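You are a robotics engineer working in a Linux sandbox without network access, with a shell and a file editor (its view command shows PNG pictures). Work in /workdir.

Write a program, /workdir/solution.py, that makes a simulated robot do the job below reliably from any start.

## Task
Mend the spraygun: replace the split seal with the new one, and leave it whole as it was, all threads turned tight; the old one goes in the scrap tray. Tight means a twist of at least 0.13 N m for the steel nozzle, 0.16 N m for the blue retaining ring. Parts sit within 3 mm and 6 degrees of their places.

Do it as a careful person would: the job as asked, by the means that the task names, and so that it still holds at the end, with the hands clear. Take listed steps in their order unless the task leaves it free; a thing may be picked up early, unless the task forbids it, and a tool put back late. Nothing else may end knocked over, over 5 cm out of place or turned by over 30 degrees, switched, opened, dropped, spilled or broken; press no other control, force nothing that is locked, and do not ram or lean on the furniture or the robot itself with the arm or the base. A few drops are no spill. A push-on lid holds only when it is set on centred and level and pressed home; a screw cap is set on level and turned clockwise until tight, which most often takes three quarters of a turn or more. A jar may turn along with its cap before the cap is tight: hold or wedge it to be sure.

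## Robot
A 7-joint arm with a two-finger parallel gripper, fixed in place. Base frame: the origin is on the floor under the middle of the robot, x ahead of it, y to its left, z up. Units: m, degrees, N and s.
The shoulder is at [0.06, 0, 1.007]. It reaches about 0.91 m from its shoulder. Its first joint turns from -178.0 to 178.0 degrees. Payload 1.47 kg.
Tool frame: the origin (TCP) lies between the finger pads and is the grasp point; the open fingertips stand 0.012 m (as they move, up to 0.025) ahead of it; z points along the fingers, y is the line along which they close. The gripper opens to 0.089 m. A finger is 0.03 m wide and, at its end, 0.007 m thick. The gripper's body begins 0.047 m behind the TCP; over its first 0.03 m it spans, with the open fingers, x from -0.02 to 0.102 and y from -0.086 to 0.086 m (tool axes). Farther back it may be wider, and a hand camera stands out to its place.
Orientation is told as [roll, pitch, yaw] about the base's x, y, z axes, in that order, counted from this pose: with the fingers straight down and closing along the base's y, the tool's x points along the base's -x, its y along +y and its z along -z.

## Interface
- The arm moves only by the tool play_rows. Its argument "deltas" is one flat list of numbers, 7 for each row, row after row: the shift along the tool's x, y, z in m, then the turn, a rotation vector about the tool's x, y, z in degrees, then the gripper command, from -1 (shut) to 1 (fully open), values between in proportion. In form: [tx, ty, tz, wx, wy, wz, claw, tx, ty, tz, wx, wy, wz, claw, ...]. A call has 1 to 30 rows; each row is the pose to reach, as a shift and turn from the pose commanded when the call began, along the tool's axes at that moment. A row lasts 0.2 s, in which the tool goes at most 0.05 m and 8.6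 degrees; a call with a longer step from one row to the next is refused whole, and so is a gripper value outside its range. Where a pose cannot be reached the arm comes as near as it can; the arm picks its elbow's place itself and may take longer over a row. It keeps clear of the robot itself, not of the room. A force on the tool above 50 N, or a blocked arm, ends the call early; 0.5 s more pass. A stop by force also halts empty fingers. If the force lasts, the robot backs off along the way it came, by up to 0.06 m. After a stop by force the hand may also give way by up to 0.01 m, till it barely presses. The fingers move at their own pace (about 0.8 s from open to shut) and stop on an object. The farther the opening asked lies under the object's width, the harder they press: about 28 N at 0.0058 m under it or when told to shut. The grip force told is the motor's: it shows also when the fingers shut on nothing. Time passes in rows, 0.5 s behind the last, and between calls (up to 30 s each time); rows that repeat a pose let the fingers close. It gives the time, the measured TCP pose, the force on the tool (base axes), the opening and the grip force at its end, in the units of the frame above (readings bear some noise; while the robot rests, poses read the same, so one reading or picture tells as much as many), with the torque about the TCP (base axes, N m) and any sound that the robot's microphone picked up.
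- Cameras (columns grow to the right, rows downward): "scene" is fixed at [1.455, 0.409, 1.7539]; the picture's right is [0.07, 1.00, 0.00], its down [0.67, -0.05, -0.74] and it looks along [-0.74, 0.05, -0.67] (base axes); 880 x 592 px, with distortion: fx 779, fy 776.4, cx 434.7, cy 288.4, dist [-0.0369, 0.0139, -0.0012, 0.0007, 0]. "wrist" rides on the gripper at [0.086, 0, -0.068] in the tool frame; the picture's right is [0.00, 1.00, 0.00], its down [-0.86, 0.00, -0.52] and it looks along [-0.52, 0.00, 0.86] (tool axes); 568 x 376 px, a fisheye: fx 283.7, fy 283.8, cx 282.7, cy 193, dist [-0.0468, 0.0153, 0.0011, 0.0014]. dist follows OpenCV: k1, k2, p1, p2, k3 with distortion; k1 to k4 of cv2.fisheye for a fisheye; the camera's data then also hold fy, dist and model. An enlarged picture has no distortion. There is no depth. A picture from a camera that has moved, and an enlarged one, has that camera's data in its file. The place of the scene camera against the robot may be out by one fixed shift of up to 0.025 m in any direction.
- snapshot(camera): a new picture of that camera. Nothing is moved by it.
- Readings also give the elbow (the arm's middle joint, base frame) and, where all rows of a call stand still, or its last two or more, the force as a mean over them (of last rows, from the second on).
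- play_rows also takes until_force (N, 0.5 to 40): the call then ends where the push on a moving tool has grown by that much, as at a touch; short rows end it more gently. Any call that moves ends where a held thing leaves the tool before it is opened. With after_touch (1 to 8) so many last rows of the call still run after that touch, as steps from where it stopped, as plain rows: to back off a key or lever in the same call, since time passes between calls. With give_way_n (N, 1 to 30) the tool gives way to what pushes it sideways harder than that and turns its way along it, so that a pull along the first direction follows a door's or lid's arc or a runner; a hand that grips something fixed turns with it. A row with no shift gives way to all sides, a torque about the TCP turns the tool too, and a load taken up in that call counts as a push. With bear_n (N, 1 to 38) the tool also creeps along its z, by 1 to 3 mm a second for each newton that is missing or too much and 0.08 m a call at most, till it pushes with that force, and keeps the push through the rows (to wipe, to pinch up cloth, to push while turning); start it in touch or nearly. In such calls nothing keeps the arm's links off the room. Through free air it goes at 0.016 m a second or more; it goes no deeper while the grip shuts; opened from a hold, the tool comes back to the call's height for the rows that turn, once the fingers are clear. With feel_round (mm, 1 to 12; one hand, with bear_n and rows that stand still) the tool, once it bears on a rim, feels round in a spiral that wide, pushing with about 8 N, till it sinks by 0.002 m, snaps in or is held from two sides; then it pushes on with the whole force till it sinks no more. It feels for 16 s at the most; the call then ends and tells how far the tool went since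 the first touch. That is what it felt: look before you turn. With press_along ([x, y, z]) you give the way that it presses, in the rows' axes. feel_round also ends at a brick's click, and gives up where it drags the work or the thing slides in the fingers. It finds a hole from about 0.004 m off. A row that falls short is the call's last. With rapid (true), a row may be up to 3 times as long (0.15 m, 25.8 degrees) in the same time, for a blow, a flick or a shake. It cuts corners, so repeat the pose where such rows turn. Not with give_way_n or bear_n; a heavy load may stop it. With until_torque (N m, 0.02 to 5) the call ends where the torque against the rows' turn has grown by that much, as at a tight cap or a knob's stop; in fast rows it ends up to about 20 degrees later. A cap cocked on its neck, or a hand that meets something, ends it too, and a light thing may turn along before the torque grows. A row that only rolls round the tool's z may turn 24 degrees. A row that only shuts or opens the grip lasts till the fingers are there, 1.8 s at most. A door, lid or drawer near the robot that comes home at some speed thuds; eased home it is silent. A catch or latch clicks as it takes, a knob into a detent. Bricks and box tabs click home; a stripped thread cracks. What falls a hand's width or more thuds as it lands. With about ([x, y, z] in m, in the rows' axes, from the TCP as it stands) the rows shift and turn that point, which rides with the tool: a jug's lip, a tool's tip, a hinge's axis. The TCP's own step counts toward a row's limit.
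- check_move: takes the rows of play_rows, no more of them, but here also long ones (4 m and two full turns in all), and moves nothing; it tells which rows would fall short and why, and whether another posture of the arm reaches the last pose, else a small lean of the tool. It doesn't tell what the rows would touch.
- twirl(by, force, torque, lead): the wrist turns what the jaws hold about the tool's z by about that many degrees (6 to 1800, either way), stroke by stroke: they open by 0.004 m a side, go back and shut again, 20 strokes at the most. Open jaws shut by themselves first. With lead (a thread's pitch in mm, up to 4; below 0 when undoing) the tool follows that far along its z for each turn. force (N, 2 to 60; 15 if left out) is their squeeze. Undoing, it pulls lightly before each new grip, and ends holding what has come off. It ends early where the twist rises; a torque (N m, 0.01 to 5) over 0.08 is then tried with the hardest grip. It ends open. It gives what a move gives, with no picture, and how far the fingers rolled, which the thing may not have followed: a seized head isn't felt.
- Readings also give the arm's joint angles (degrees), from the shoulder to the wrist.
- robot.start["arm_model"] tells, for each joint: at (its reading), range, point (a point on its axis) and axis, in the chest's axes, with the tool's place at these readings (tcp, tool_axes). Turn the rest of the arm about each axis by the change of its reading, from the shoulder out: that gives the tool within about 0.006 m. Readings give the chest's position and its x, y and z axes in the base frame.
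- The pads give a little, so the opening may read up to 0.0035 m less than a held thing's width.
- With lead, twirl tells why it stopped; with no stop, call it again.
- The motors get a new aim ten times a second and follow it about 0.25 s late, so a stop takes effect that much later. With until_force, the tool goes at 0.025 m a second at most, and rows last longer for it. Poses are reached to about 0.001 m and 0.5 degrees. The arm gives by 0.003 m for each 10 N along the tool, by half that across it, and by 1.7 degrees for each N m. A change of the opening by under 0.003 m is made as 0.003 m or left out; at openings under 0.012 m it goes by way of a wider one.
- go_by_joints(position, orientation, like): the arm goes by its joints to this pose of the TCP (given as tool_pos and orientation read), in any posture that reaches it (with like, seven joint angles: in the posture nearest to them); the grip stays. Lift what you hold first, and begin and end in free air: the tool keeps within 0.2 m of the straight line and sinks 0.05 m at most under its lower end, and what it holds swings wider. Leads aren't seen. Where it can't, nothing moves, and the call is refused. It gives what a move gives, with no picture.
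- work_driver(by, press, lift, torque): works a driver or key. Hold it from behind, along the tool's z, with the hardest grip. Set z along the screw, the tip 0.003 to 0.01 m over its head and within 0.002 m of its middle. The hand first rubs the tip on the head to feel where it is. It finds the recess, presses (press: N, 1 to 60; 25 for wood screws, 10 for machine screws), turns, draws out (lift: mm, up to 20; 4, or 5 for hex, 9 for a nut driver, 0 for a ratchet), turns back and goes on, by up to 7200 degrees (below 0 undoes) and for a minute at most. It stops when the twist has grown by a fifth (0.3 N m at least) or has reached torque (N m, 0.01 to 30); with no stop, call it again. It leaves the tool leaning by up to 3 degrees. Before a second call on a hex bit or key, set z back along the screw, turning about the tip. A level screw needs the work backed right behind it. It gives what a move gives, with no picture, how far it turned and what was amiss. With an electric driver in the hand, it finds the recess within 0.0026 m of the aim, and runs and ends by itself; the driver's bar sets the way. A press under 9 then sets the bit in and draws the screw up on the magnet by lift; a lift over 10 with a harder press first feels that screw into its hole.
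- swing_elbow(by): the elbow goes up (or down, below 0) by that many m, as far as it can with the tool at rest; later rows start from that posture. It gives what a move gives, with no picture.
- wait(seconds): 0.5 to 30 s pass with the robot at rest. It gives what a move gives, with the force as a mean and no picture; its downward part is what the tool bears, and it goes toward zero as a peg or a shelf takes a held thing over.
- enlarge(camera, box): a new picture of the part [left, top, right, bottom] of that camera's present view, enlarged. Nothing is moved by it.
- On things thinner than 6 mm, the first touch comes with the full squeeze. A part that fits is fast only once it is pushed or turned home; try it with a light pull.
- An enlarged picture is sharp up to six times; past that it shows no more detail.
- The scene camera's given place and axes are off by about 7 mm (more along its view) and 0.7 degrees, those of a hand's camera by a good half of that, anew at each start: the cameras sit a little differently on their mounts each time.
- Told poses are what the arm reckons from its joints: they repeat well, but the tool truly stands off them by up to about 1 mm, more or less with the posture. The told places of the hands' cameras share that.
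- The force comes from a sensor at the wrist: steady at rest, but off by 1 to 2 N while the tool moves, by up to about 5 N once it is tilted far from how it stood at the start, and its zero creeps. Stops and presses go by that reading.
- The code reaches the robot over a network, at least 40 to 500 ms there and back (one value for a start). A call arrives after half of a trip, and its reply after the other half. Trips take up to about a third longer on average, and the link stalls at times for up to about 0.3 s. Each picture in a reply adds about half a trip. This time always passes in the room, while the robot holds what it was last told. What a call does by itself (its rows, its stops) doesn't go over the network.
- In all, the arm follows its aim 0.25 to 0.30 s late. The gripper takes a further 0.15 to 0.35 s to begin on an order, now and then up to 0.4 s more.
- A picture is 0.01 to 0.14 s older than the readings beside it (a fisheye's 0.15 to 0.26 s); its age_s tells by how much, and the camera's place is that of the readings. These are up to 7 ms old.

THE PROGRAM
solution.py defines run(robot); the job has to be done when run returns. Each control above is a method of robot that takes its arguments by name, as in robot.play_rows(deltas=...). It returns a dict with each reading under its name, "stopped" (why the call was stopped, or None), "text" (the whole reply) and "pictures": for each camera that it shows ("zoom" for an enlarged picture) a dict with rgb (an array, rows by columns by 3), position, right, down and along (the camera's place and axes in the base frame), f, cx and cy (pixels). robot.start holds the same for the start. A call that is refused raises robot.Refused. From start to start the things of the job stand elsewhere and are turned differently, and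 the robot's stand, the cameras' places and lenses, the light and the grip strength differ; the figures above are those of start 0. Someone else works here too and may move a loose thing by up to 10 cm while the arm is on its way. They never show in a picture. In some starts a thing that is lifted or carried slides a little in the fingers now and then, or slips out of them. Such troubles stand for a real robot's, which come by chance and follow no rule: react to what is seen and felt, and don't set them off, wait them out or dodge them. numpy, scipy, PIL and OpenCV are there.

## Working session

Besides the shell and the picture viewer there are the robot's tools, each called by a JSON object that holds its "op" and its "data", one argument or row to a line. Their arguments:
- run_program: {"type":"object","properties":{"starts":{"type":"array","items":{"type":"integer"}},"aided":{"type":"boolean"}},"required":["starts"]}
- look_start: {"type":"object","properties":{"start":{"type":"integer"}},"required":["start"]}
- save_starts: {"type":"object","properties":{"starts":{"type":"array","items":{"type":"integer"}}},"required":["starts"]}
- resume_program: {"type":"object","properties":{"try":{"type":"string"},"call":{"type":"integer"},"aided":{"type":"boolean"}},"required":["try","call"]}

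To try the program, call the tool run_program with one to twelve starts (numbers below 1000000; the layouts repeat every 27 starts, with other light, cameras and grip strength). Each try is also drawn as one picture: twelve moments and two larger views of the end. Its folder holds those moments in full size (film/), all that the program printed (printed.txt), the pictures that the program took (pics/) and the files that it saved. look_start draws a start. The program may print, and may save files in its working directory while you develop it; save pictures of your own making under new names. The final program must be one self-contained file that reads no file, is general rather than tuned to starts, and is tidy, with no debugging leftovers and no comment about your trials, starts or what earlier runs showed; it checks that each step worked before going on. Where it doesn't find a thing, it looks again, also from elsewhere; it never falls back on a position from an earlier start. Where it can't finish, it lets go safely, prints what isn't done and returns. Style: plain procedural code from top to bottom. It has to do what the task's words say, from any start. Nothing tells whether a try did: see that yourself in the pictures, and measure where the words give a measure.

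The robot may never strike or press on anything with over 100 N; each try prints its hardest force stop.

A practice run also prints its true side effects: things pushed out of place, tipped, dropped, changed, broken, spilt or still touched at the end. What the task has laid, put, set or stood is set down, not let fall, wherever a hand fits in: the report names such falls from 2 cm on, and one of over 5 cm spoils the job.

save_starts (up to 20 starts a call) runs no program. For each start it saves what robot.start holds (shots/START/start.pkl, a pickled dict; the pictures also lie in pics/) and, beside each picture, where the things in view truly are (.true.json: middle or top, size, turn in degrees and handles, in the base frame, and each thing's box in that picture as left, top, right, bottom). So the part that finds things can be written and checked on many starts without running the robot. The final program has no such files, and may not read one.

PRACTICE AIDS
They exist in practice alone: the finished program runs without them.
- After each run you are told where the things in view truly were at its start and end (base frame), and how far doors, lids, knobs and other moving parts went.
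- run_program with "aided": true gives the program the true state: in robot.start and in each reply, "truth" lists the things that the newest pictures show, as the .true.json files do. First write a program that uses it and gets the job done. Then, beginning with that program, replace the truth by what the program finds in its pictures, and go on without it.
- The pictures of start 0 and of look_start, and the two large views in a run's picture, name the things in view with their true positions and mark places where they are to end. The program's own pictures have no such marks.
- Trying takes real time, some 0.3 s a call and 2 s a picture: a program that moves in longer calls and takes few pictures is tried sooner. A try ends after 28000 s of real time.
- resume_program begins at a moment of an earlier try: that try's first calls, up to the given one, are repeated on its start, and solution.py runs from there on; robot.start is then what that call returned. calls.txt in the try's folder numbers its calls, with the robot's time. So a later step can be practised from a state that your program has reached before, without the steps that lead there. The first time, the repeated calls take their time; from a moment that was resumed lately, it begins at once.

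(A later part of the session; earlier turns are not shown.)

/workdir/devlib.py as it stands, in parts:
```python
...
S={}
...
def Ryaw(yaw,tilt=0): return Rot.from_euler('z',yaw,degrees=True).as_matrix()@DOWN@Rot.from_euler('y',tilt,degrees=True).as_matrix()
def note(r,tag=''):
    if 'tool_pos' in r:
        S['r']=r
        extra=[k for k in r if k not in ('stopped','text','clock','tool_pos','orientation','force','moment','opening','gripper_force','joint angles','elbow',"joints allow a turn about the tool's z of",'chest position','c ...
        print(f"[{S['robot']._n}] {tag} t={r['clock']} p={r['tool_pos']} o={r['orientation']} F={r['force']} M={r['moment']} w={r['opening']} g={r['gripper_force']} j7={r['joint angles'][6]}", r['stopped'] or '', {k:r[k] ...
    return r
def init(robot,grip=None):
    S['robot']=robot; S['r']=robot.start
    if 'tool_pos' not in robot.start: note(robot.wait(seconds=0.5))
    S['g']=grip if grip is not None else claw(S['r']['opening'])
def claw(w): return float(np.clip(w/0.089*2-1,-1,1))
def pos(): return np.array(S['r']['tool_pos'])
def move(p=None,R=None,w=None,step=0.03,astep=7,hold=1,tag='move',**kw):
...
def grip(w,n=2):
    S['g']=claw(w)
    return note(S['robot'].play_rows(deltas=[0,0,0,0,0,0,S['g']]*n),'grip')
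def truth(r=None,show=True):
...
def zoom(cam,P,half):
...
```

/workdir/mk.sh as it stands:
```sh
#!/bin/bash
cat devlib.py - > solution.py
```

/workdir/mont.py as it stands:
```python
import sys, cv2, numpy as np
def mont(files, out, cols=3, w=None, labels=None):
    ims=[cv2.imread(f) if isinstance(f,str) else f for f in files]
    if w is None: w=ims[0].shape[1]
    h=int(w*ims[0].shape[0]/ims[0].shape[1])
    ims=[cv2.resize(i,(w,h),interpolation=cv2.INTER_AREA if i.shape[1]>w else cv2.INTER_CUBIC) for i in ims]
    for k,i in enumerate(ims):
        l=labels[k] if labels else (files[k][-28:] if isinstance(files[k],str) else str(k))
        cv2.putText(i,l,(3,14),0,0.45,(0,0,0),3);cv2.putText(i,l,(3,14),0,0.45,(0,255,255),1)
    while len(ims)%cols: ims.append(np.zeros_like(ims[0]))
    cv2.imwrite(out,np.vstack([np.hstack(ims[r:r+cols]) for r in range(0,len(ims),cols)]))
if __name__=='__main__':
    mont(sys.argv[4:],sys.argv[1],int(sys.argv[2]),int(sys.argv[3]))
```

{"op": "run_program", "data": {
  "starts": [3],
  "aided": true
}}

```text
start 3: the program crashed; ended at 7 s after 7 calls; force stops 0; side effects: none; picture: runs/004_start3/film.png
truly, at the start (base frame, m): new seal middle [0.046, 0.44, 0.744], turned 45.0 degrees; brass air cap middle [0.226, 0.523, 0.911], turned -45.0 degrees; blue retaining ring middle [0.226, 0.523, 0.883], turned -45.0 degrees; scrap tray top [0.269, 0.345, 0.744], turned -47.0 degrees; leaflet middle [0.524, 0.169, 0.873], turned -46.0 degrees; blue shorts middle [0.66, 0.37, 0.773], its own corners (two of the hem, then the upper outer ends) [[0.701, 0.4, 0.741], [0.605, 0.481, 0.742], [0.535, 0.407, 0.741], [0.589, 0.314, 0.741]], the middle of its top edge [0.589, 0.4, 0.741], 18% lying open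; scrap tray middle [0.269, 0.345, 0.751], turned -47.0 degrees
truly, at the end (base frame, m): new seal middle [0.046, 0.44, 0.744], turned 45.0 degrees; brass air cap middle [0.226, 0.523, 0.911], turned -45.0 degrees; steel nozzle middle [0.226, 0.523, 0.905], turned -45.0 degrees; blue retaining ring middle [0.226, 0.523, 0.883], turned -45.0 degrees; scrap tray top [0.269, 0.345, 0.744], turned -47.0 degrees; scrap tray middle [0.269, 0.345, 0.751], turned -47.0 degrees; folded white shorts middle [0.467, 0.781, 0.748], turned 134.0 degrees; folded white shorts middle [0.472, 0.766, 0.764], turned 136.0 degrees
   T new seal [0.046, 0.44, 0.744] [0.03, 0.03, 0.008] 45.0 0 [0.74, 0.748]
   T brass air cap [0.226, 0.523, 0.911] [0.038, 0.038, 0.036] -45.0 0 [0.893, 0.929]
   T blue retaining ring [0.226, 0.523, 0.883] [0.049, 0.049, 0.033] -45.0 0 [0.867, 0.9]
[2] move t=3.6 p=[0.2258, 0.5233, 1.0501] o=[0.1, -0.1, -45.1] F=[-0.5, -0.3, 0.2] M=[0.03, -0.08, 0.0] w=0.0889 g=0.1 j7=-57.1  
[3] move t=5.2 p=[0.2259, 0.5227, 0.9593] o=[-0.1, -0.1, -45.1] F=[-0.4, -0.1, 0.0] M=[0.01, -0.06, 0.0] w=0.0889 g=0.1 j7=-56.2  
zoom 5 wrist 656.8 (568, 568, 3)
[6] move t=6.8 p=[0.2259, 0.5228, 0.8955] o=[0.0, 0.2, -44.6] F=[0.0, -0.3, -0.4] M=[0.06, 0.0, 0.0] w=0.0698 g=0.1 j7=-55.0  
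Traceback (most recent call last):
  File "solution.py", line 64, in run
    zoom('wrist',[G[0],G[1],0.9],0.04)
    ~~~~^^^^^^^^^^^^^^^^^^^^^^^^^^^^^^
  File "solution.py", line 53, in zoom
    r=S['robot'].enlarge(camera=cam,box=[int(u-1.5*h),int(v-h),int(u+1.5*h),int(v+h)])
Refused: 408 is not a number from 0 to 376
```

```bash
cd /workdir; python3 - <<'E'
s=open('devlib.py').read()
s=s.replace("box=[int(u-1.5*h),int(v-h),int(u+1.5*h),int(v+h)]","box=[max(0,int(u-h)),max(0,int(v-h)),min(c['rgb'].shape[1],int(u+h)),min(c['rgb'].shape[0],int(v+h))]")
open('devlib.py','w').write(s)
E
./mk.sh <<'E'
def run(robot):
    init(robot)
    T=truth(); G=np.array(T['blue retaining ring']['centre'])
    R=Ryaw(-45)
    move([G[0],G[1],1.05],R)
    move([G[0],G[1],0.96],R)
    zoom('wrist',[G[0],G[1],0.9],0.04)
    move([G[0],G[1],0.895],R,w=0.07)
    zoom('wrist',[G[0],G[1],0.9],0.04)
    grip(0.03)
    zoom('scene',[G[0],G[1],0.9],0.05)
    r=note(robot.twirl(by=-360,force=30,lead=-1.5)); print(r['text'])
    truth(zoom('scene',[G[0],G[1],0.9],0.05))
    r=note(robot.twirl(by=-360,force=30,lead=-1.5)); print(r['text'])
    truth(zoom('scene',[G[0],G[1],0.9],0.05))
E
```

```text
(no output)
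```

{"op": "run_program", "data": {
  "starts": [3],
  "aided": true
}}

```text
start 3: the program ran to its end; ended at 95 s after 14 calls; force stops 0; side effects: none; picture: runs/005_start3/film.png
truly, at the start (base frame, m): new seal middle [0.046, 0.44, 0.744], turned 45.0 degrees; brass air cap middle [0.226, 0.523, 0.911], turned -45.0 degrees; blue retaining ring middle [0.226, 0.523, 0.883], turned -45.0 degrees; scrap tray top [0.269, 0.345, 0.744], turned -47.0 degrees; leaflet middle [0.524, 0.169, 0.873], turned -46.0 degrees; blue shorts middle [0.66, 0.37, 0.773], its own corners (two of the hem, then the upper outer ends) [[0.701, 0.4, 0.741], [0.605, 0.481, 0.742], [0.535, 0.407, 0.741], [0.589, 0.314, 0.741]], the middle of its top edge [0.589, 0.4, 0.741], 18% lying open; scrap tray middle [0.269, 0.345, 0.751], turned -47.0 degrees
truly, at the end (base frame, m): new seal middle [0.046, 0.44, 0.744], turned 45.0 degrees; brass air cap middle [0.226, 0.523, 0.911], turned -45.0 degrees; steel nozzle middle [0.226, 0.523, 0.905], turned -45.0 degrees; blue retaining ring middle [0.226, 0.523, 0.886], turned -45.0 degrees; scrap tray top [0.269, 0.345, 0.744], turned -47.0 degrees; scrap tray middle [0.269, 0.345, 0.751], turned -47.0 degrees; folded white shorts middle [0.467, 0.781, 0.748], turned 134.0 degrees; folded white shorts middle [0.472, 0.766, 0.764], turned 136.0 degrees
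 o=[-0.1, -0.1, -45.1] F=[-0.4, -0.1, 0.0] M=[0.01, -0.06, 0.0] w=0.0889 g=0.1 j7=-56.2  
zoom 5 wrist 1021.8 (568, 568, 3)
[6] move t=6.8 p=[0.226, 0.5227, 0.8953] o=[0.0, 0.2, -44.6] F=[-0.4, -0.3, -0.3] M=[0.05, -0.05, -0.01] w=0.0698 g=0.1 j7=-55.0  
zoom 8 wrist 594.1 (568, 568, 3)
[9] grip t=8.6 p=[0.2262, 0.523, 0.8954] o=[0.1, 0.2, -44.6] F=[0.2, 0.4, 0.0] M=[0.07, -0.06, 0.0] w=0.0488 g=27.0 j7=-55.0  {'mean force': [-0.06, 0.08, -0.17]}
zoom 11 scene 5156.8 (587, 880, 3)
[12]  t=55.9 p=[0.2264, 0.523, 0.8977] o=[-0.2, 0.4, -45.5] F=[-0.3, -0.1, -0.1] M=[0.01, -0.04, -0.01] w=0.0733 g=0.2 j7=-52.6  {'mean force': [-0.28, -0.08, -0.12], 'fingers rolled': -360.0, 'strokes': 5}
clock: 55.9
tool_pos: [0.2264, 0.523, 0.8977]
orientation: [-0.2, 0.4, -45.5]
force: [-0.3, -0.1, -0.1]
mean force: [-0.28, -0.08, -0.12]
moment: [0.01, -0.04, -0.01]
opening: 0.0733
gripper_force: 0.2
joint angles: [41.7, 22.3, 34.6, 104.1, -14.2, 58.0, -52.6]
elbow: [0.153, 0.1231, 1.262]
chest position: [-0.0001, 0.0, 1.0069]
chest axes: [[1.0, 0.0, 0.0], [0.0, 1.0, 0.0], [0.0, 0.0, 1.0]]
fingers rolled: -360.0
strokes: 5
zoom 13 scene 5156.8 (587, 880, 3)
   T new seal [0.046, 0.44, 0.744] [0.03, 0.03, 0.008] 45.0 0 [0.74, 0.748]
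   T brass air cap [0.226, 0.523, 0.911] [0.038, 0.038, 0.036] -45.0 0 [0.893, 0.929]
   T steel nozzle [0.226, 0.523, 0.905] [0.023, 0.023, 0.024] -45.0 0 [0.893, 0.916]
   T blue retaining ring [0.226, 0.523, 0.885] [0.049, 0.049, 0.033] -45.0 0 [0.868, 0.901]
[14]  t=94.7 p=[0.2261, 0.5237, 0.8999] o=[-1.0, 0.4, -45.7] F=[-0.1, -0.4, 0.1] M=[0.06, -0.01, -0.01] w=0.0733 g=0.0 j7=-52.2  {'mean force': [-0.04, -0.4, 0.06], 'fingers rolled': -360.0, 'strokes': 4}
clock: 94.7
tool_pos: [0.2261, 0.5237, 0.8999]
orientation: [-1.0, 0.4, -45.7]
force: [-0.1, -0.4, 0.1]
mean force: [-0.04, -0.4, 0.06]
moment: [0.06, -0.01, -0.01]
opening: 0.0733
gripper_force: 0.0
joint angles: [40.4, 23.1, 36.2, 103.1, -14.6, 59.5, -52.2]
elbow: [0.1571, 0.123, 1.26]
chest position: [-0.0001, 0.0, 1.0069]
chest axes: [[1.0, 0.0, 0.0], [0.0, 1.0, 0.0], [0.0, 0.0, 1.0]]
fingers rolled: -360.0
strokes: 4
zoom 15 scene 5156.8 (587, 880, 3)
   T new seal [0.046, 0.44, 0.744] [0.03, 0.03, 0.008] 45.0 0 [0.74, 0.748]
   T brass air cap [0.226, 0.523, 0.911] [0.038, 0.038, 0.036] -45.0 0 [0.893, 0.929]
   T steel nozzle [0.226, 0.523, 0.905] [0.023, 0.023, 0.024] -45.0 0 [0.893, 0.916]
   T blue retaining ring [0.226, 0.523, 0.886] [0.049, 0.049, 0.033] -45.0 0 [0.87, 0.903]
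```

```bash
cd /workdir; d=$(ls -d runs/*|tail -1); cut -c1-400 $d/printed.txt | grep -v '^chest\|^elbow'; ls $d/pics | grep png; python3 mont.py v/a.png 3 520 $d/pics/*zoom.png
```

```text
   T new seal [0.046, 0.44, 0.744] [0.03, 0.03, 0.008] 45.0 0 [0.74, 0.748]
   T brass air cap [0.226, 0.523, 0.911] [0.038, 0.038, 0.036] -45.0 0 [0.893, 0.929]
   T blue retaining ring [0.226, 0.523, 0.883] [0.049, 0.049, 0.033] -45.0 0 [0.867, 0.9]
[2] move t=3.6 p=[0.2258, 0.5233, 1.0501] o=[0.1, -0.1, -45.1] F=[-0.5, -0.3, 0.2] M=[0.03, -0.08, 0.0] w=0.0889 g=0.1 j7=-57.1  
[3] move t=5.2 p=[0.2259, 0.5227, 0.9593] o=[-0.1, -0.1, -45.1] F=[-0.4, -0.1, 0.0] M=[0.01, -0.06, 0.0] w=0.0889 g=0.1 j7=-56.2  
zoom 5 wrist 1021.8 (568, 568, 3)
[6] move t=6.8 p=[0.226, 0.5227, 0.8953] o=[0.0, 0.2, -44.6] F=[-0.4, -0.3, -0.3] M=[0.05, -0.05, -0.01] w=0.0698 g=0.1 j7=-55.0  
zoom 8 wrist 594.1 (568, 568, 3)
[9] grip t=8.6 p=[0.2262, 0.523, 0.8954] o=[0.1, 0.2, -44.6] F=[0.2, 0.4, 0.0] M=[0.07, -0.06, 0.0] w=0.0488 g=27.0 j7=-55.0  {'mean force': [-0.06, 0.08, -0.17]}
zoom 11 scene 5156.8 (587, 880, 3)
[12]  t=55.9 p=[0.2264, 0.523, 0.8977] o=[-0.2, 0.4, -45.5] F=[-0.3, -0.1, -0.1] M=[0.01, -0.04, -0.01] w=0.0733 g=0.2 j7=-52.6  {'mean force': [-0.28, -0.08, -0.12], 'fingers rolled': -360.0, 'strokes': 5}
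clock: 55.9
tool_pos: [0.2264, 0.523, 0.8977]
orientation: [-0.2, 0.4, -45.5]
force: [-0.3, -0.1, -0.1]
mean force: [-0.28, -0.08, -0.12]
moment: [0.01, -0.04, -0.01]
opening: 0.0733
gripper_force: 0.2
joint angles: [41.7, 22.3, 34.6, 104.1, -14.2, 58.0, -52.6]
fingers rolled: -360.0
strokes: 5
zoom 13 scene 5156.8 (587, 880, 3)
   T new seal [0.046, 0.44, 0.744] [0.03, 0.03, 0.008] 45.0 0 [0.74, 0.748]
   T brass air cap [0.226, 0.523, 0.911] [0.038, 0.038, 0.036] -45.0 0 [0.893, 0.929]
   T steel nozzle [0.226, 0.523, 0.905] [0.023, 0.023, 0.024] -45.0 0 [0.893, 0.916]
   T blue retaining ring [0.226, 0.523, 0.885] [0.049, 0.049, 0.033] -45.0 0 [0.868, 0.901]
[14]  t=94.7 p=[0.2261, 0.5237, 0.8999] o=[-1.0, 0.4, -45.7] F=[-0.1, -0.4, 0.1] M=[0.06, -0.01, -0.01] w=0.0733 g=0.0 j7=-52.2  {'mean force': [-0.04, -0.4, 0.06], 'fingers rolled': -360.0, 'strokes': 4}
clock: 94.7
tool_pos: [0.2261, 0.5237, 0.8999]
orientation: [-1.0, 0.4, -45.7]
force: [-0.1, -0.4, 0.1]
mean force: [-0.04, -0.4, 0.06]
moment: [0.06, -0.01, -0.01]
opening: 0.0733
gripper_force: 0.0
joint angles: [40.4, 23.1, 36.2, 103.1, -14.6, 59.5, -52.2]
fingers rolled: -360.0
strokes: 4
zoom 15 scene 5156.8 (587, 880, 3)
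   T new seal [0.046, 0.44, 0.744] [0.03, 0.03, 0.008] 45.0 0 [0.74, 0.748]
   T brass air cap [0.226, 0.523, 0.911] [0.038, 0.038, 0.036] -45.0 0 [0.893, 0.929]
   T steel nozzle [0.226, 0.523, 0.905] [0.023, 0.023, 0.024] -45.0 0 [0.893, 0.916]
   T blue retaining ring [0.226, 0.523, 0.886] [0.049, 0.049, 0.033] -45.0 0 [0.87, 0.903]
000_scene.png
000_wrist.png
004_wrist.png
005_zoom.png
007_wrist.png
008_zoom.png
010_scene.png
011_zoom.png
014_zoom.png
017_zoom.png
```

View /workdir/v/a.png

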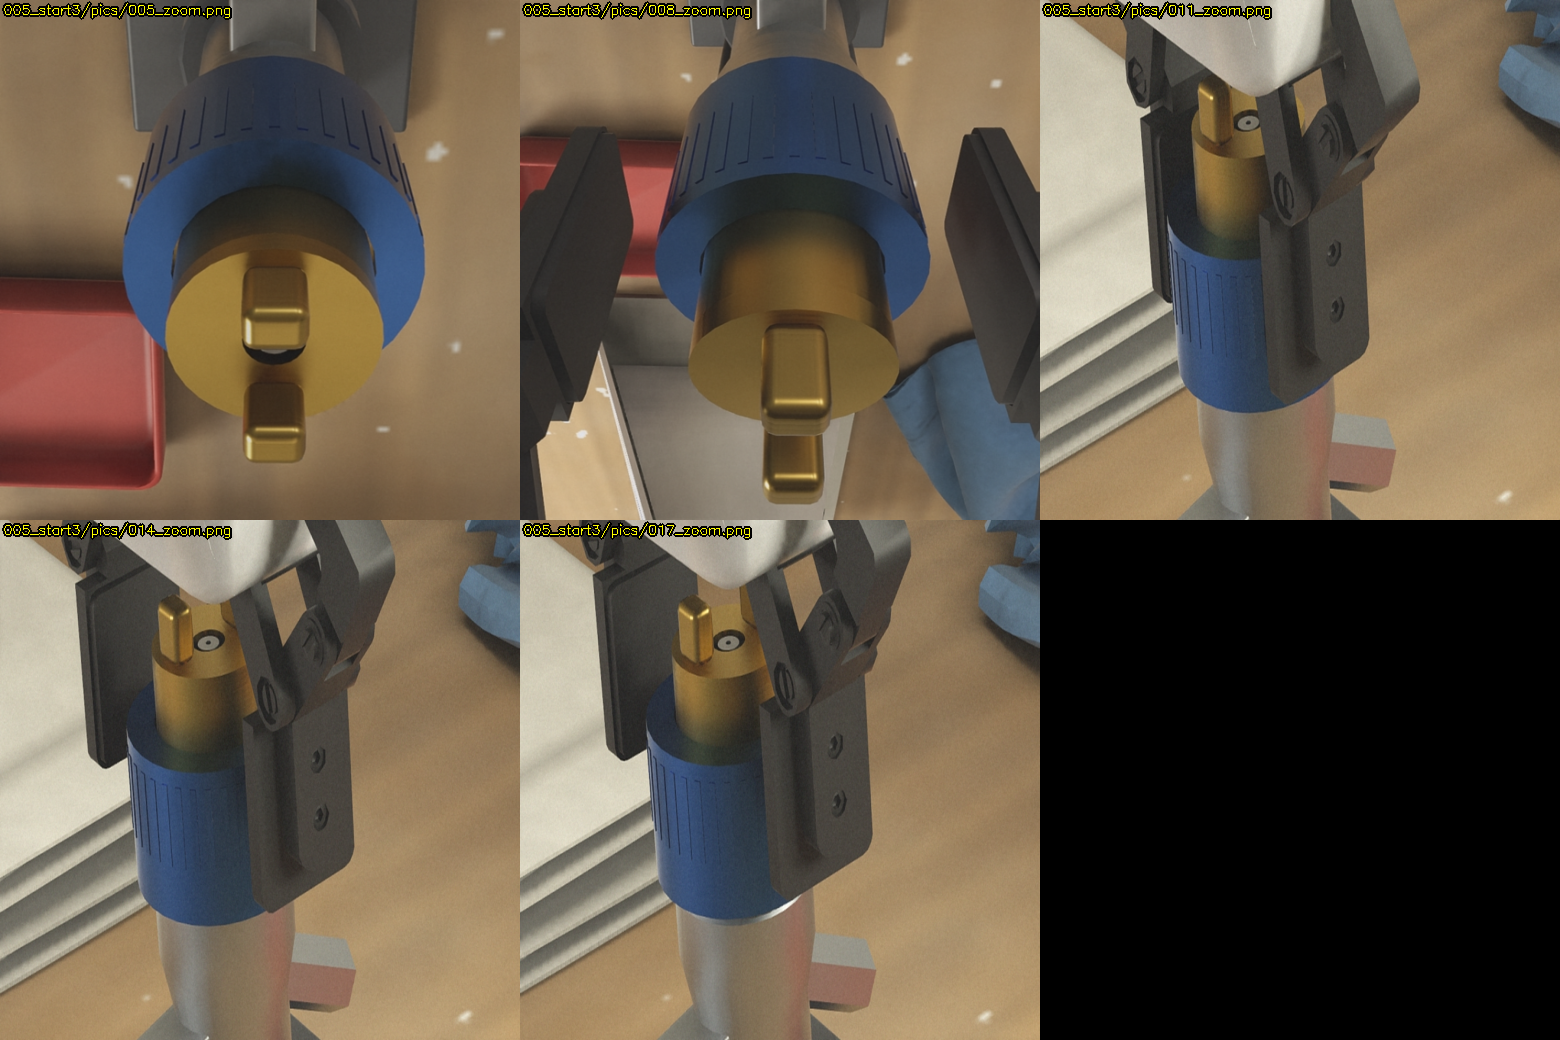

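```bash
cd /workdir; cat runs/005_start3/calls.txt; ./mk.sh <<'E'
def run(robot):
    init(robot)
    G=np.array([0.226,0.523,0.883])
    R=Ryaw(-45)
    r=note(robot.twirl(by=-1440,force=30,lead=-1.5)); print(r['text'][-200:])
    truth(zoom('scene',[G[0],G[1],0.9],0.05))
    S['g']=claw(0.04)
    if r['opening']<0.055:
        move(pos()+[0,0,0.06],step=0.01,until_force=10)
        truth(zoom('scene',[G[0],G[1],0.92],0.06))
        truth(zoom('wrist',[G[0],G[1],0.91],0.05))
E
cat > show.sh <<'E'
#!/bin/bash
# show last run
cd /workdir; d=$(ls -d runs/*|tail -1); echo $d; python3 mont.py v/a.png ${1:-3} ${2:-500} $d/pics/*zoom.png
E
chmod +x show.sh
```

```text
1 3.6 s play_rows
2 5.2 s play_rows
3 5.3 s snapshot
4 5.4 s enlarge
5 6.8 s play_rows
6 6.8 s snapshot
7 6.9 s enlarge
8 8.6 s play_rows
9 8.6 s snapshot
10 8.7 s enlarge
11 55.9 s twirl
12 55.9 s enlarge
13 94.7 s twirl
14 94.7 s enlarge
```

{"op": "resume_program", "data": {
  "try": "005_start3",
  "call": 13,
  "aided": true
}}

```text
start 3: the program ran to its end; ended at 160 s after 7 calls; force stops 0; side effects: gun ring is still touched; picture: runs/006_start3/film.png
truly, at the start (base frame, m): new seal middle [0.046, 0.44, 0.744], turned 45.0 degrees; brass air cap middle [0.226, 0.523, 0.911], turned -45.0 degrees; blue retaining ring middle [0.226, 0.523, 0.883], turned -45.0 degrees; scrap tray top [0.269, 0.345, 0.744], turned -47.0 degrees; leaflet middle [0.524, 0.169, 0.873], turned -46.0 degrees; blue shorts middle [0.66, 0.37, 0.773], its own corners (two of the hem, then the upper outer ends) [[0.701, 0.4, 0.741], [0.605, 0.481, 0.742], [0.535, 0.407, 0.741], [0.589, 0.314, 0.741]], the middle of its top edge [0.589, 0.4, 0.741], 18% lying open; scrap tray middle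 [0.269, 0.345, 0.751], turned -47.0 degrees
truly, at the end (base frame, m): new seal middle [0.046, 0.44, 0.744], turned 45.0 degrees; black air baffle middle [0.226, 0.523, 0.888], turned -45.0 degrees; brass air cap middle [0.226, 0.523, 0.911], turned -45.0 degrees; blue retaining ring middle [0.227, 0.523, 0.953], turned 126.0 degrees; split seal middle [0.226, 0.523, 0.879], turned -45.0 degrees; scrap tray top [0.269, 0.345, 0.744], turned -47.0 degrees; scrap tray middle [0.269, 0.345, 0.751], turned -47.0 degrees; folded white shorts middle [0.472, 0.766, 0.764], turned 136.0 degrees; folded white shorts middle [0.467, 0.781, 0.748], turned 134.0 degrees
[2]  t=156.6 p=[0.2268, 0.5227, 0.9091] o=[-0.4, 0.9, -14.6] F=[-0.2, -0.3, -0.7] M=[0.04, -0.03, 0.0] w=0.0484 g=27.2 j7=-81.5 it has come off its thread and is still held {'fingers rolled': -571.0, 'strokes': 6}
7, 1.259]
chest position: [-0.0001, 0.0, 1.0069]
chest axes: [[1.0, 0.0, 0.0], [0.0, 1.0, 0.0], [0.0, 0.0, 1.0]]
fingers rolled: -571.0
strokes: 6
stopped: it has come off its thread and is still held
zoom 4 scene 5156.8 (587, 880, 3)
   T new seal [0.046, 0.44, 0.744] [0.03, 0.03, 0.008] 45.0 0 [0.74, 0.748]
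   T brass air cap [0.226, 0.523, 0.911] [0.038, 0.038, 0.036] -45.0 0 [0.893, 0.929]
   T steel nozzle [0.226, 0.523, 0.905] [0.023, 0.023, 0.024] -45.0 0 [0.893, 0.916]
   T blue retaining ring [0.226, 0.523, 0.893] [0.049, 0.049, 0.033] 126.0 1 [0.876, 0.91]
[5] move t=160.0 p=[0.2268, 0.5227, 0.9689] o=[-0.4, 0.9, -14.6] F=[-0.2, -0.4, -0.7] M=[0.06, -0.03, 0.0] w=0.0484 g=27.1 j7=-83.5  
zoom 6 scene 4223.4 (587, 880, 3)
   T new seal [0.046, 0.44, 0.744] [0.03, 0.03, 0.008] 45.0 0 [0.74, 0.748]
   T black air baffle [0.226, 0.523, 0.888] [0.034, 0.034, 0.01] -45.0 0 [0.883, 0.893]
   T brass air cap [0.226, 0.523, 0.911] [0.038, 0.038, 0.036] -45.0 0 [0.893, 0.929]
   T steel nozzle [0.226, 0.523, 0.905] [0.023, 0.023, 0.024] -45.0 0 [0.893, 0.916]
   T blue retaining ring [0.227, 0.523, 0.953] [0.049, 0.049, 0.033] 126.0 1 [0.936, 0.97]
   T split seal [0.226, 0.523, 0.879] [0.03, 0.03, 0.008] -45.0 0 [0.875, 0.883]
zoom 8 wrist 787.4 (568, 568, 3)
   T new seal [0.046, 0.44, 0.744] [0.03, 0.03, 0.008] 45.0 0 [0.74, 0.748]
   T black air baffle [0.226, 0.523, 0.888] [0.034, 0.034, 0.01] -45.0 0 [0.883, 0.893]
   T brass air cap [0.226, 0.523, 0.911] [0.038, 0.038, 0.036] -45.0 0 [0.893, 0.929]
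   T blue retaining ring [0.227, 0.523, 0.953] [0.049, 0.049, 0.033] 126.0 1 [0.936, 0.97]
   T split seal [0.226, 0.523, 0.879] [0.03, 0.03, 0.008] -45.0 0 [0.875, 0.883]
```

```bash
cd /workdir; ./show.sh 3 560; cat runs/006_start3/calls.txt
```

```text
runs/006_start3
1 3.6 s play_rows
2 5.2 s play_rows
3 5.3 s snapshot
4 5.4 s enlarge
5 6.8 s play_rows
6 6.8 s snapshot
7 6.9 s enlarge
8 8.6 s play_rows
9 8.6 s snapshot
10 8.7 s enlarge
11 55.9 s twirl
12 55.9 s enlarge
13 94.7 s twirl
14 156.6 s twirl
15 156.6 s snapshot
16 156.7 s enlarge
17 160.0 s play_rows
18 160.0 s enlarge
19 160.1 s snapshot
20 160.2 s enlarge
```

View /workdir/v/a.png

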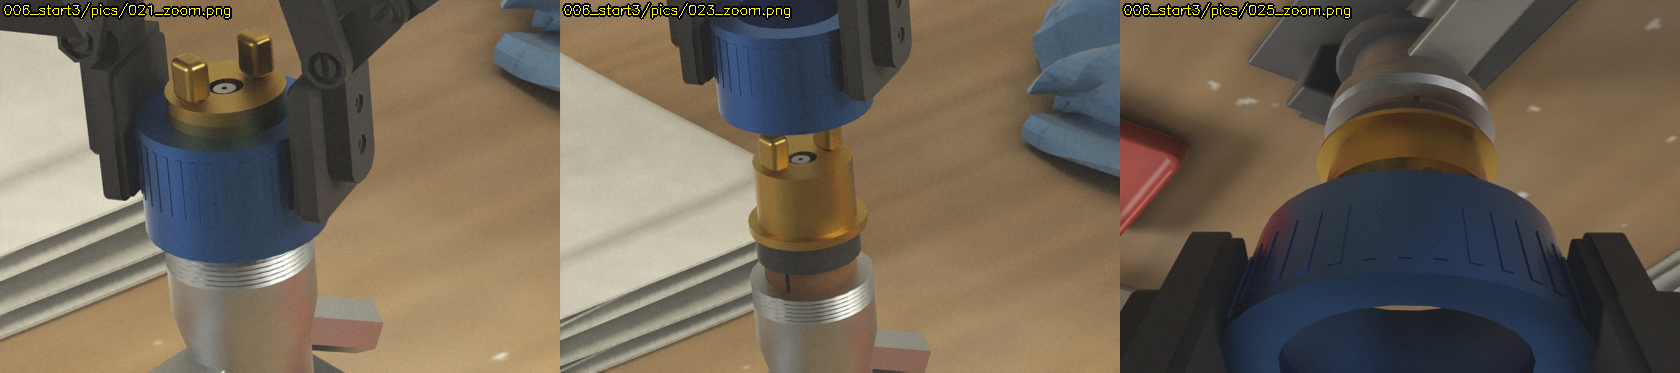

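```bash
cd /workdir; python3 - <<'E'
import json, numpy as np
for i in range(27):
    T={}
    for c in ['scene','wrist']:
        for t in json.load(open(f'shots/{i}/pics/000_{c}.true.json'))['things']:
            T[t['name']]=t
    g=T['blue retaining ring']; G=np.array(g['centre'][:2]); a=np.radians(g['yaw'])
    M=np.array([[np.cos(a),np.sin(a)],[-np.sin(a),np.cos(a)]])
    f=lambda n:(M@(np.array(T[n].get('centre',T[n].get('top'))[:2])-G)).round(3).tolist()+[T[n].get('yaw',0)-g['yaw']] if n in T else None
    print(i,'robot',(M@(np.array([0.06,0])-G)).round(2),'seal',f('new seal')[:2],'tray',f('scrap tray'),'leaf',f('leaflet'),'wh',f('folded white shorts'))
E
./mk.sh <<'E'
def run(robot):
    init(robot,claw(0.04))
    G=np.array([0.226,0.523,0.883])
    R=Ryaw(-45)
    ex=np.array([1,-1,0])/2**.5; ey=np.array([1,1,0])/2**.5
    def at(x,y,z): 
        p=G+ex*x+ey*y; p[2]=z; return p
    move(at(0,0,1.0),R)
    move(at(0.0,0.12,1.0),R)
    move(at(0.0,0.12,0.79),R)
    move(at(0.0,0.12,0.76),R,until_force=4,step=0.003)
    grip(0.07)
    move(at(0.0,0.12,0.84),R)
    truth(zoom('wrist',at(0,0.12,0.76),0.04))
    move(at(0.0,0.12,1.0),R)
    move(at(0.0,0.,1.0),R)
    move(at(0.0,0.,0.95),R,w=0.055)
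    truth(zoom('wrist',at(0,0,0.90),0.035))
    move(at(0.0,0.,0.925),R)
    grip(0.024)
    move(at(0.0,0.,0.965),R,until_force=10,step=0.005)
    truth(zoom('scene',at(0,0,0.90),0.04))
    move(at(0.0,0.,1.0),R)
    move(at(0.08,0.12,1.0),R)
    move(at(0.08,0.12,0.79),R)
    move(at(0.08,0.12,0.76),R,until_force=4,step=0.003)
    grip(0.055)
    move(at(0.08,0.12,0.84),R)
    truth(zoom('wrist',at(0.08,0.12,0.76),0.03))
    move(at(0.08,0.12,1.0),R)
    move(at(0.0,0.,1.0),R)
    move(at(0.0,0.,0.95),R,w=0.045)
    truth(zoom('wrist',at(0,0,0.90),0.03))
    truth(zoom('scene',at(0,0,0.90),0.03))
E
```

```text
0 robot [ 0.2  -0.64] seal [0.098, 0.069] tray [-0.01, -0.154, -32.0] leaf [0.477, -0.049, 6.0] wh None
1 robot [ 0.21 -0.52] seal [0.099, 0.081] tray [0.036, -0.139, 13.0] leaf [0.424, -0.057, 2.0] wh None
2 robot [ 0.3  -0.59] seal [0.05, -0.115] tray [0.136, 0.032, -1.0] leaf None wh None
3 robot [ 0.25 -0.49] seal [-0.069, -0.186] tray [0.156, -0.095, -2.0] leaf [0.461, -0.04, -1.0] wh None
4 robot [ 0.2  -0.49] seal [-0.057, -0.151] tray [0.05, -0.132, 94.0] leaf None wh None
5 robot [ 0.15 -0.59] seal [-0.024, -0.117] tray [0.126, -0.095, -24.0] leaf None wh None
6 robot [ 0.35 -0.54] seal [-0.042, -0.139] tray [0.158, -0.069, 5.0] leaf None wh None
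7 robot [ 0.2  -0.54] seal [-0.109, -0.045] tray [0.127, -0.134, 22.0] leaf None wh None
8 robot [ 0.35 -0.54] seal [-0.117, -0.057] tray [0.018, -0.138, 16.0] leaf [0.343, -0.122, -4.0] wh None
9 robot [ 0.2  -0.49] seal [-0.087, -0.084] tray [0.129, -0.107, 11.0] leaf [0.467, -0.063, 3.0] wh None
10 robot [ 0.16 -0.52] seal [-0.087, 0.093] tray [0.127, -0.123, 34.0] leaf None wh None
11 robot [ 0.2  -0.49] seal [-0.133, -0.174] tray [0.063, -0.17, -10.0] leaf None wh None
12 robot [-0.45  0.23] seal [0.052, 0.076] tray [0.047, -0.131, -4.0] leaf None wh [-0.011, 0.352, -181.0]
13 robot [ 0.25 -0.54] seal [-0.121, -0.148] tray [0.141, -0.048, -25.0] leaf [0.482, -0.067, -5.0] wh None
14 robot [ 0.3  -0.59] seal [0.076, -0.182] tray [0.125, -0.086, 4.0] leaf None wh None
15 robot [-0.04 -0.52] seal [-0.119, -0.025] tray [0.157, 0.042, 14.0] leaf None wh None
16 robot [-0.2  -0.54] seal [-0.141, 0.027] tray [0.14, -0.028, -35.0] leaf None wh None
17 robot [ 0.3  -0.54] seal [0.067, -0.086] tray [0.173, -0.01, -7.0] leaf None wh None
18 robot [ 0.3  -0.54] seal [-0.067, -0.104] tray [0.135, 0.009, 7.0] leaf [0.472, -0.06, 2.0] wh None
19 robot [ 0.31 -0.57] seal [0.115, -0.07] tray [-0.086, -0.133, 31.0] leaf [0.394, -0.082, -15.0] wh None
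20 robot [ 0.2  -0.64] seal [0.117, 0.008] tray [0.006, -0.153, 55.0] leaf [0.462, -0.056, -5.0] wh None
21 robot [ 0.2  -0.54] seal [-0.124, -0.081] tray [0.003, -0.147, -12.0] leaf [0.414, -0.06, -10.0] wh None
22 robot [ 0.25 -0.59] seal [-0.047, -0.103] tray [0.095, -0.108, -31.0] leaf None wh None
23 robot [ 0.15 -0.54] seal [-0.114, -0.063] tray [0.117, -0.144, -25.0] leaf None wh None
24 robot [ 0.2  -0.49] seal [-0.011, -0.109] tray [0.103, -0.154, -11.0] leaf None wh None
25 robot [ 0.15 -0.49] seal [0.028, -0.137] tray [0.133, -0.065, -10.0] leaf None wh None
26 robot [-0.59  0.21] seal [-0.041, 0.081] tray [-0.012, -0.139, -147.0] leaf None wh None
```

{"op": "resume_program", "data": {
  "try": "006_start3",
  "call": 17,
  "aided": true
}}

```text
start 3: the program ran to its end; ended at 197 s after 32 calls; force stops 0; side effects: none; picture: runs/007_start3/film.png
truly, at the start (base frame, m): new seal middle [0.046, 0.44, 0.744], turned 45.0 degrees; brass air cap middle [0.226, 0.523, 0.911], turned -45.0 degrees; blue retaining ring middle [0.226, 0.523, 0.883], turned -45.0 degrees; scrap tray top [0.269, 0.345, 0.744], turned -47.0 degrees; leaflet middle [0.524, 0.169, 0.873], turned -46.0 degrees; blue shorts middle [0.66, 0.37, 0.773], its own corners (two of the hem, then the upper outer ends) [[0.701, 0.4, 0.741], [0.605, 0.481, 0.742], [0.535, 0.407, 0.741], [0.589, 0.314, 0.741]], the middle of its top edge [0.589, 0.4, 0.741], 18% lying open; scrap tray middle [0.269, 0.345, 0.751], turned -47.0 degrees
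truly, at the end (base frame, m): new seal middle [0.046, 0.44, 0.744], turned 45.0 degrees; black air baffle middle [0.226, 0.523, 0.888], turned -45.0 degrees; brass air cap middle [0.368, 0.551, 0.758], turned -45.0 degrees; steel nozzle middle [0.226, 0.523, 0.905], turned -45.0 degrees; blue retaining ring middle [0.311, 0.608, 0.756], turned 95.0 degrees; split seal middle [0.226, 0.523, 0.879], turned -45.0 degrees; scrap tray top [0.269, 0.345, 0.744], turned -47.0 degrees; scrap tray middle [0.269, 0.345, 0.751], turned -47.0 degrees; folded white shorts middle [0.472, 0.766, 0.764], turned 136.0 degrees; folded white shorts middle [0.467, 0.781, 0.748], turned 134.0 degrees
 along as the tool got {'stopped in row 9': "the force on the tool changed by as much as was asked; the commanded pose now lies on the row's line, as far along as the tool got"}
[24] grip t=190.5 p=[0.3676, 0.5515, 0.7721] o=[-0.3, -0.2, -45.0] F=[0.0, -0.1, 0.1] M=[0.02, 0.01, 0.01] w=0.0558 g=0.1 j7=-59.6  {'mean force': [-0.03, -0.15, 0.12]}
[25] move t=191.9 p=[0.3673, 0.5507, 0.8406] o=[0.0, 0.2, -45.0] F=[-0.3, -0.5, -0.2] M=[0.1, -0.04, -0.01] w=0.0558 g=0.0 j7=-61.2  
zoom 27 wrist 1570.6 (568, 568, 3)
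   T new seal [0.046, 0.44, 0.744] [0.03, 0.03, 0.008] 45.0 0 [0.74, 0.748]
   T black air baffle [0.226, 0.523, 0.888] [0.034, 0.034, 0.01] -45.0 0 [0.883, 0.893]
   T brass air cap [0.368, 0.551, 0.758] [0.038, 0.038, 0.036] -45.0 0 [0.74, 0.776]
   T steel nozzle [0.226, 0.523, 0.905] [0.023, 0.023, 0.024] -45.0 0 [0.893, 0.916]
   T blue retaining ring [0.311, 0.608, 0.756] [0.049, 0.049, 0.033] 95.0 0 [0.74, 0.773]
   T split seal [0.226, 0.523, 0.879] [0.03, 0.03, 0.008] -45.0 0 [0.875, 0.883]
[28] move t=194.0 p=[0.3669, 0.5514, 1.0001] o=[0.1, 0.0, -45.0] F=[-0.5, -0.3, -0.2] M=[0.06, -0.07, 0.01] w=0.0558 g=0.0 j7=-64.4  
[29] move t=195.8 p=[0.2255, 0.5228, 0.9992] o=[0.0, -0.1, -45.0] F=[0.1, 0.0, 0.0] M=[0.02, 0.01, -0.01] w=0.0558 g=0.0 j7=-54.7  
[30] move t=197.0 p=[0.2264, 0.5225, 0.9496] o=[0.0, -0.1, -45.0] F=[-0.3, -0.3, 0.1] M=[0.05, -0.05, 0.0] w=0.0456 g=0.0 j7=-53.7  
zoom 32 wrist 1311.4 (568, 568, 3)
   T new seal [0.046, 0.44, 0.744] [0.03, 0.03, 0.008] 45.0 0 [0.74, 0.748]
   T black air baffle [0.226, 0.523, 0.888] [0.034, 0.034, 0.01] -45.0 0 [0.883, 0.893]
   T brass air cap [0.368, 0.551, 0.758] [0.038, 0.038, 0.036] -45.0 0 [0.74, 0.776]
   T steel nozzle [0.226, 0.523, 0.905] [0.023, 0.023, 0.024] -45.0 0 [0.893, 0.916]
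   T blue retaining ring [0.311, 0.608, 0.756] [0.049, 0.049, 0.033] 95.0 0 [0.74, 0.773]
   T split seal [0.226, 0.523, 0.879] [0.03, 0.03, 0.008] -45.0 0 [0.875, 0.883]
zoom 33 scene 8632.4 (587, 880, 3)
   T new seal [0.046, 0.44, 0.744] [0.03, 0.03, 0.008] 45.0 0 [0.74, 0.748]
   T black air baffle [0.226, 0.523, 0.888] [0.034, 0.034, 0.01] -45.0 0 [0.883, 0.893]
   T brass air cap [0.368, 0.551, 0.758] [0.038, 0.038, 0.036] -45.0 0 [0.74, 0.776]
   T steel nozzle [0.226, 0.523, 0.905] [0.023, 0.023, 0.024] -45.0 0 [0.893, 0.916]
   T blue retaining ring [0.311, 0.608, 0.756] [0.049, 0.049, 0.033] 95.0 0 [0.74, 0.773]
   T split seal [0.226, 0.523, 0.879] [0.03, 0.03, 0.008] -45.0 0 [0.875, 0.883]
```

```bash
cd /workdir; ./show.sh 3 520; d=$(ls -d runs/*|tail -1); grep -v '   T ' $d/printed.txt | cut -c1-200; tail -3 $d/calls.txt
```

```text
runs/007_start3
[2] move t=161.8 p=[0.2263, 0.5233, 0.9997] o=[0.1, 0.0, -44.9] F=[-0.4, -0.2, -0.4] M=[0.04, -0.06, -0.01] w=0.0484 g=26.3 j7=-54.5  
[3] move t=163.4 p=[0.3106, 0.6075, 0.9994] o=[0.0, -0.1, -44.8] F=[-0.3, -0.5, -1.0] M=[0.06, -0.03, 0.0] w=0.0484 g=27.1 j7=-58.1  
[4] move t=165.6 p=[0.3104, 0.6082, 0.7907] o=[-0.1, -0.1, -45.3] F=[-0.5, -0.1, -0.7] M=[0.03, -0.08, 0.0] w=0.0484 g=26.3 j7=-53.0  
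[5] move t=168.0 p=[0.3106, 0.608, 0.7724] o=[-0.2, 0.0, -45.3] F=[-0.3, -0.6, 0.0] M=[0.08, 0.02, 0.0] w=0.0484 g=26.4 j7=-52.9 stopped in row 9: the force on the tool changed by as much as was asked
[6] grip t=169.6 p=[0.3106, 0.608, 0.7724] o=[-0.1, 0.0, -45.3] F=[-0.1, -0.6, -0.3] M=[0.09, -0.01, 0.01] w=0.0694 g=0.0 j7=-52.9  {'mean force': [-0.09, -0.51, -0.23]}
[7] move t=171.0 p=[0.3109, 0.6076, 0.8401] o=[0.2, 0.4, -44.8] F=[-0.5, -0.6, 0.2] M=[0.09, -0.06, -0.01] w=0.0694 g=0.1 j7=-54.7  
zoom 9 wrist 1167.0 (568, 568, 3)
[10] move t=173.2 p=[0.3107, 0.6083, 0.9996] o=[-0.1, 0.0, -44.8] F=[-0.1, -0.6, 0.0] M=[0.09, -0.01, -0.01] w=0.0694 g=0.1 j7=-58.6  
[11] move t=175.0 p=[0.2258, 0.5229, 0.9998] o=[0.0, -0.1, -45.3] F=[-0.6, -0.6, -0.5] M=[0.09, -0.09, 0.0] w=0.0694 g=0.1 j7=-54.4  
[12] move t=176.2 p=[0.2263, 0.5226, 0.9507] o=[0.0, -0.1, -44.8] F=[-0.1, -0.2, -0.2] M=[0.04, -0.01, 0.0] w=0.0542 g=0.0 j7=-53.8  
zoom 14 wrist 1122.5 (568, 568, 3)
[15] move t=177.4 p=[0.2263, 0.5232, 0.9251] o=[0.0, -0.1, -44.7] F=[-0.2, -0.1, -0.1] M=[0.03, -0.04, 0.01] w=0.0542 g=0.0 j7=-52.9  
[16] grip t=179.0 p=[0.2263, 0.5232, 0.9254] o=[0.0, -0.1, -45.0] F=[0.0, -0.5, 0.1] M=[0.06, 0.0, 0.0] w=0.032 g=21.9 j7=-52.7  {'mean force': [-0.15, -0.47, 0.06]}
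[17] move t=181.4 p=[0.2257, 0.5237, 0.9648] o=[0.0, -0.1, -45.0] F=[-0.2, -0.4, -0.8] M=[0.07, -0.02, 0.0] w=0.032 g=21.2 j7=-53.8  
zoom 19 scene 6395.2 (587, 880, 3)
[20] move t=182.8 p=[0.226, 0.5228, 0.9994] o=[0.0, -0.1, -45.0] F=[-0.3, -0.2, -1.0] M=[0.04, -0.03, 0.0] w=0.032 g=21.1 j7=-54.7  
[21] move t=184.6 p=[0.3679, 0.5506, 0.9994] o=[0.1, 0.3, -45.1] F=[-0.3, -0.1, -0.8] M=[0.01, -0.03, 0.0] w=0.032 g=21.6 j7=-64.5  
[22] move t=186.8 p=[0.3663, 0.5512, 0.7902] o=[0.0, 0.2, -45.0] F=[-0.5, -0.3, -0.8] M=[0.06, -0.07, 0.01] w=0.032 g=21.2 j7=-59.9  
[23] move t=189.1 p=[0.3678, 0.5517, 0.7722] o=[0.0, 0.2, -45.0] F=[0.2, -0.1, 0.4] M=[0.06, -0.03, 0.01] w=0.032 g=21.2 j7=-59.6 stopped in row 9: the force on the tool changed by as much as was aske
[24] grip t=190.5 p=[0.3676, 0.5515, 0.7721] o=[-0.3, -0.2, -45.0] F=[0.0, -0.1, 0.1] M=[0.02, 0.01, 0.01] w=0.0558 g=0.1 j7=-59.6  {'mean force': [-0.03, -0.15, 0.12]}
[25] move t=191.9 p=[0.3673, 0.5507, 0.8406] o=[0.0, 0.2, -45.0] F=[-0.3, -0.5, -0.2] M=[0.1, -0.04, -0.01] w=0.0558 g=0.0 j7=-61.2  
zoom 27 wrist 1570.6 (568, 568, 3)
[28] move t=194.0 p=[0.3669, 0.5514, 1.0001] o=[0.1, 0.0, -45.0] F=[-0.5, -0.3, -0.2] M=[0.06, -0.07, 0.01] w=0.0558 g=0.0 j7=-64.4  
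[29] move t=195.8 p=[0.2255, 0.5228, 0.9992] o=[0.0, -0.1, -45.0] F=[0.1, 0.0, 0.0] M=[0.02, 0.01, -0.01] w=0.0558 g=0.0 j7=-54.7  
[30] move t=197.0 p=[0.2264, 0.5225, 0.9496] o=[0.0, -0.1, -45.0] F=[-0.3, -0.3, 0.1] M=[0.05, -0.05, 0.0] w=0.0456 g=0.0 j7=-53.7  
zoom 32 wrist 1311.4 (568, 568, 3)
zoom 33 scene 8632.4 (587, 880, 3)
47 197.1 s snapshot
48 197.2 s enlarge
49 197.3 s enlarge
```

View /workdir/v/a.png

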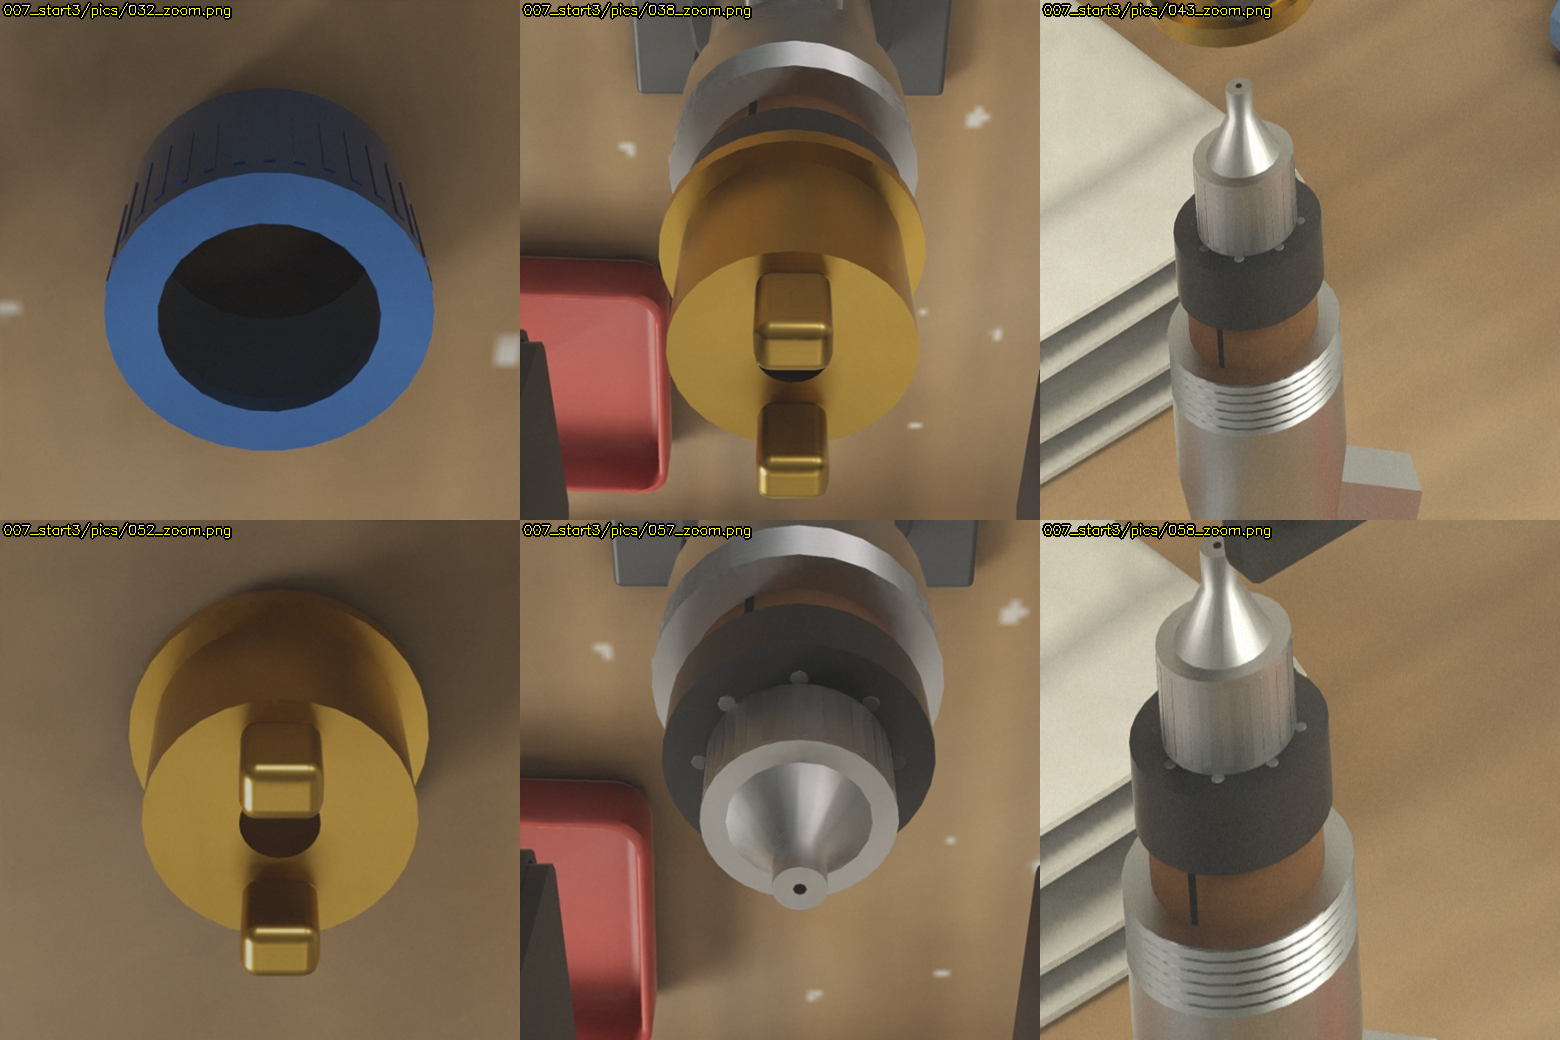

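```bash
cd /workdir; sed -i 's/{k:r\[k\] for k in extra} if extra/{k:r[k] for k in extra if "stopped" not in k} if extra/' devlib.py; ./mk.sh <<'E'
def run(robot):
    init(robot)
    G=np.array([0.226,0.523,0.883])
    R=Ryaw(-45)
    ex=np.array([1,-1,0])/2**.5; ey=np.array([1,1,0])/2**.5
    def at(x,y,z): 
        p=G+ex*x+ey*y; p[2]=z; return p
    move(at(0,0,1.0),R)
    move(at(0.0,-0.14,1.0),R)
    move(at(0.0,-0.14,0.775),R)
    for w in [0.089,0.07,0.05,0.035,0.023,0.0]:
        grip(w)
        move(at(0.0,-0.14,0.745),R,until_force=2,step=0.001,hold=0,tag='touch')
        note(robot.wait(seconds=0.5))
        move(at(0.0,-0.14,0.772),R)
    move(at(0.0,-0.14,1.0),R,w=0.04)
    move(at(0,0,1.0),R)
    move(at(0,0,0.94),R)
    move(at(0,0,0.9195),R,until_force=5)
    r=note(robot.twirl(by=-360,force=30,lead=-1.0))
    truth(zoom('wrist',at(0,0,0.90),0.03))
    r=note(robot.twirl(by=-1440,force=30,lead=-1.0))
    truth(zoom('wrist',at(0,0,0.90),0.03))
E
```

```text
(no output)
```

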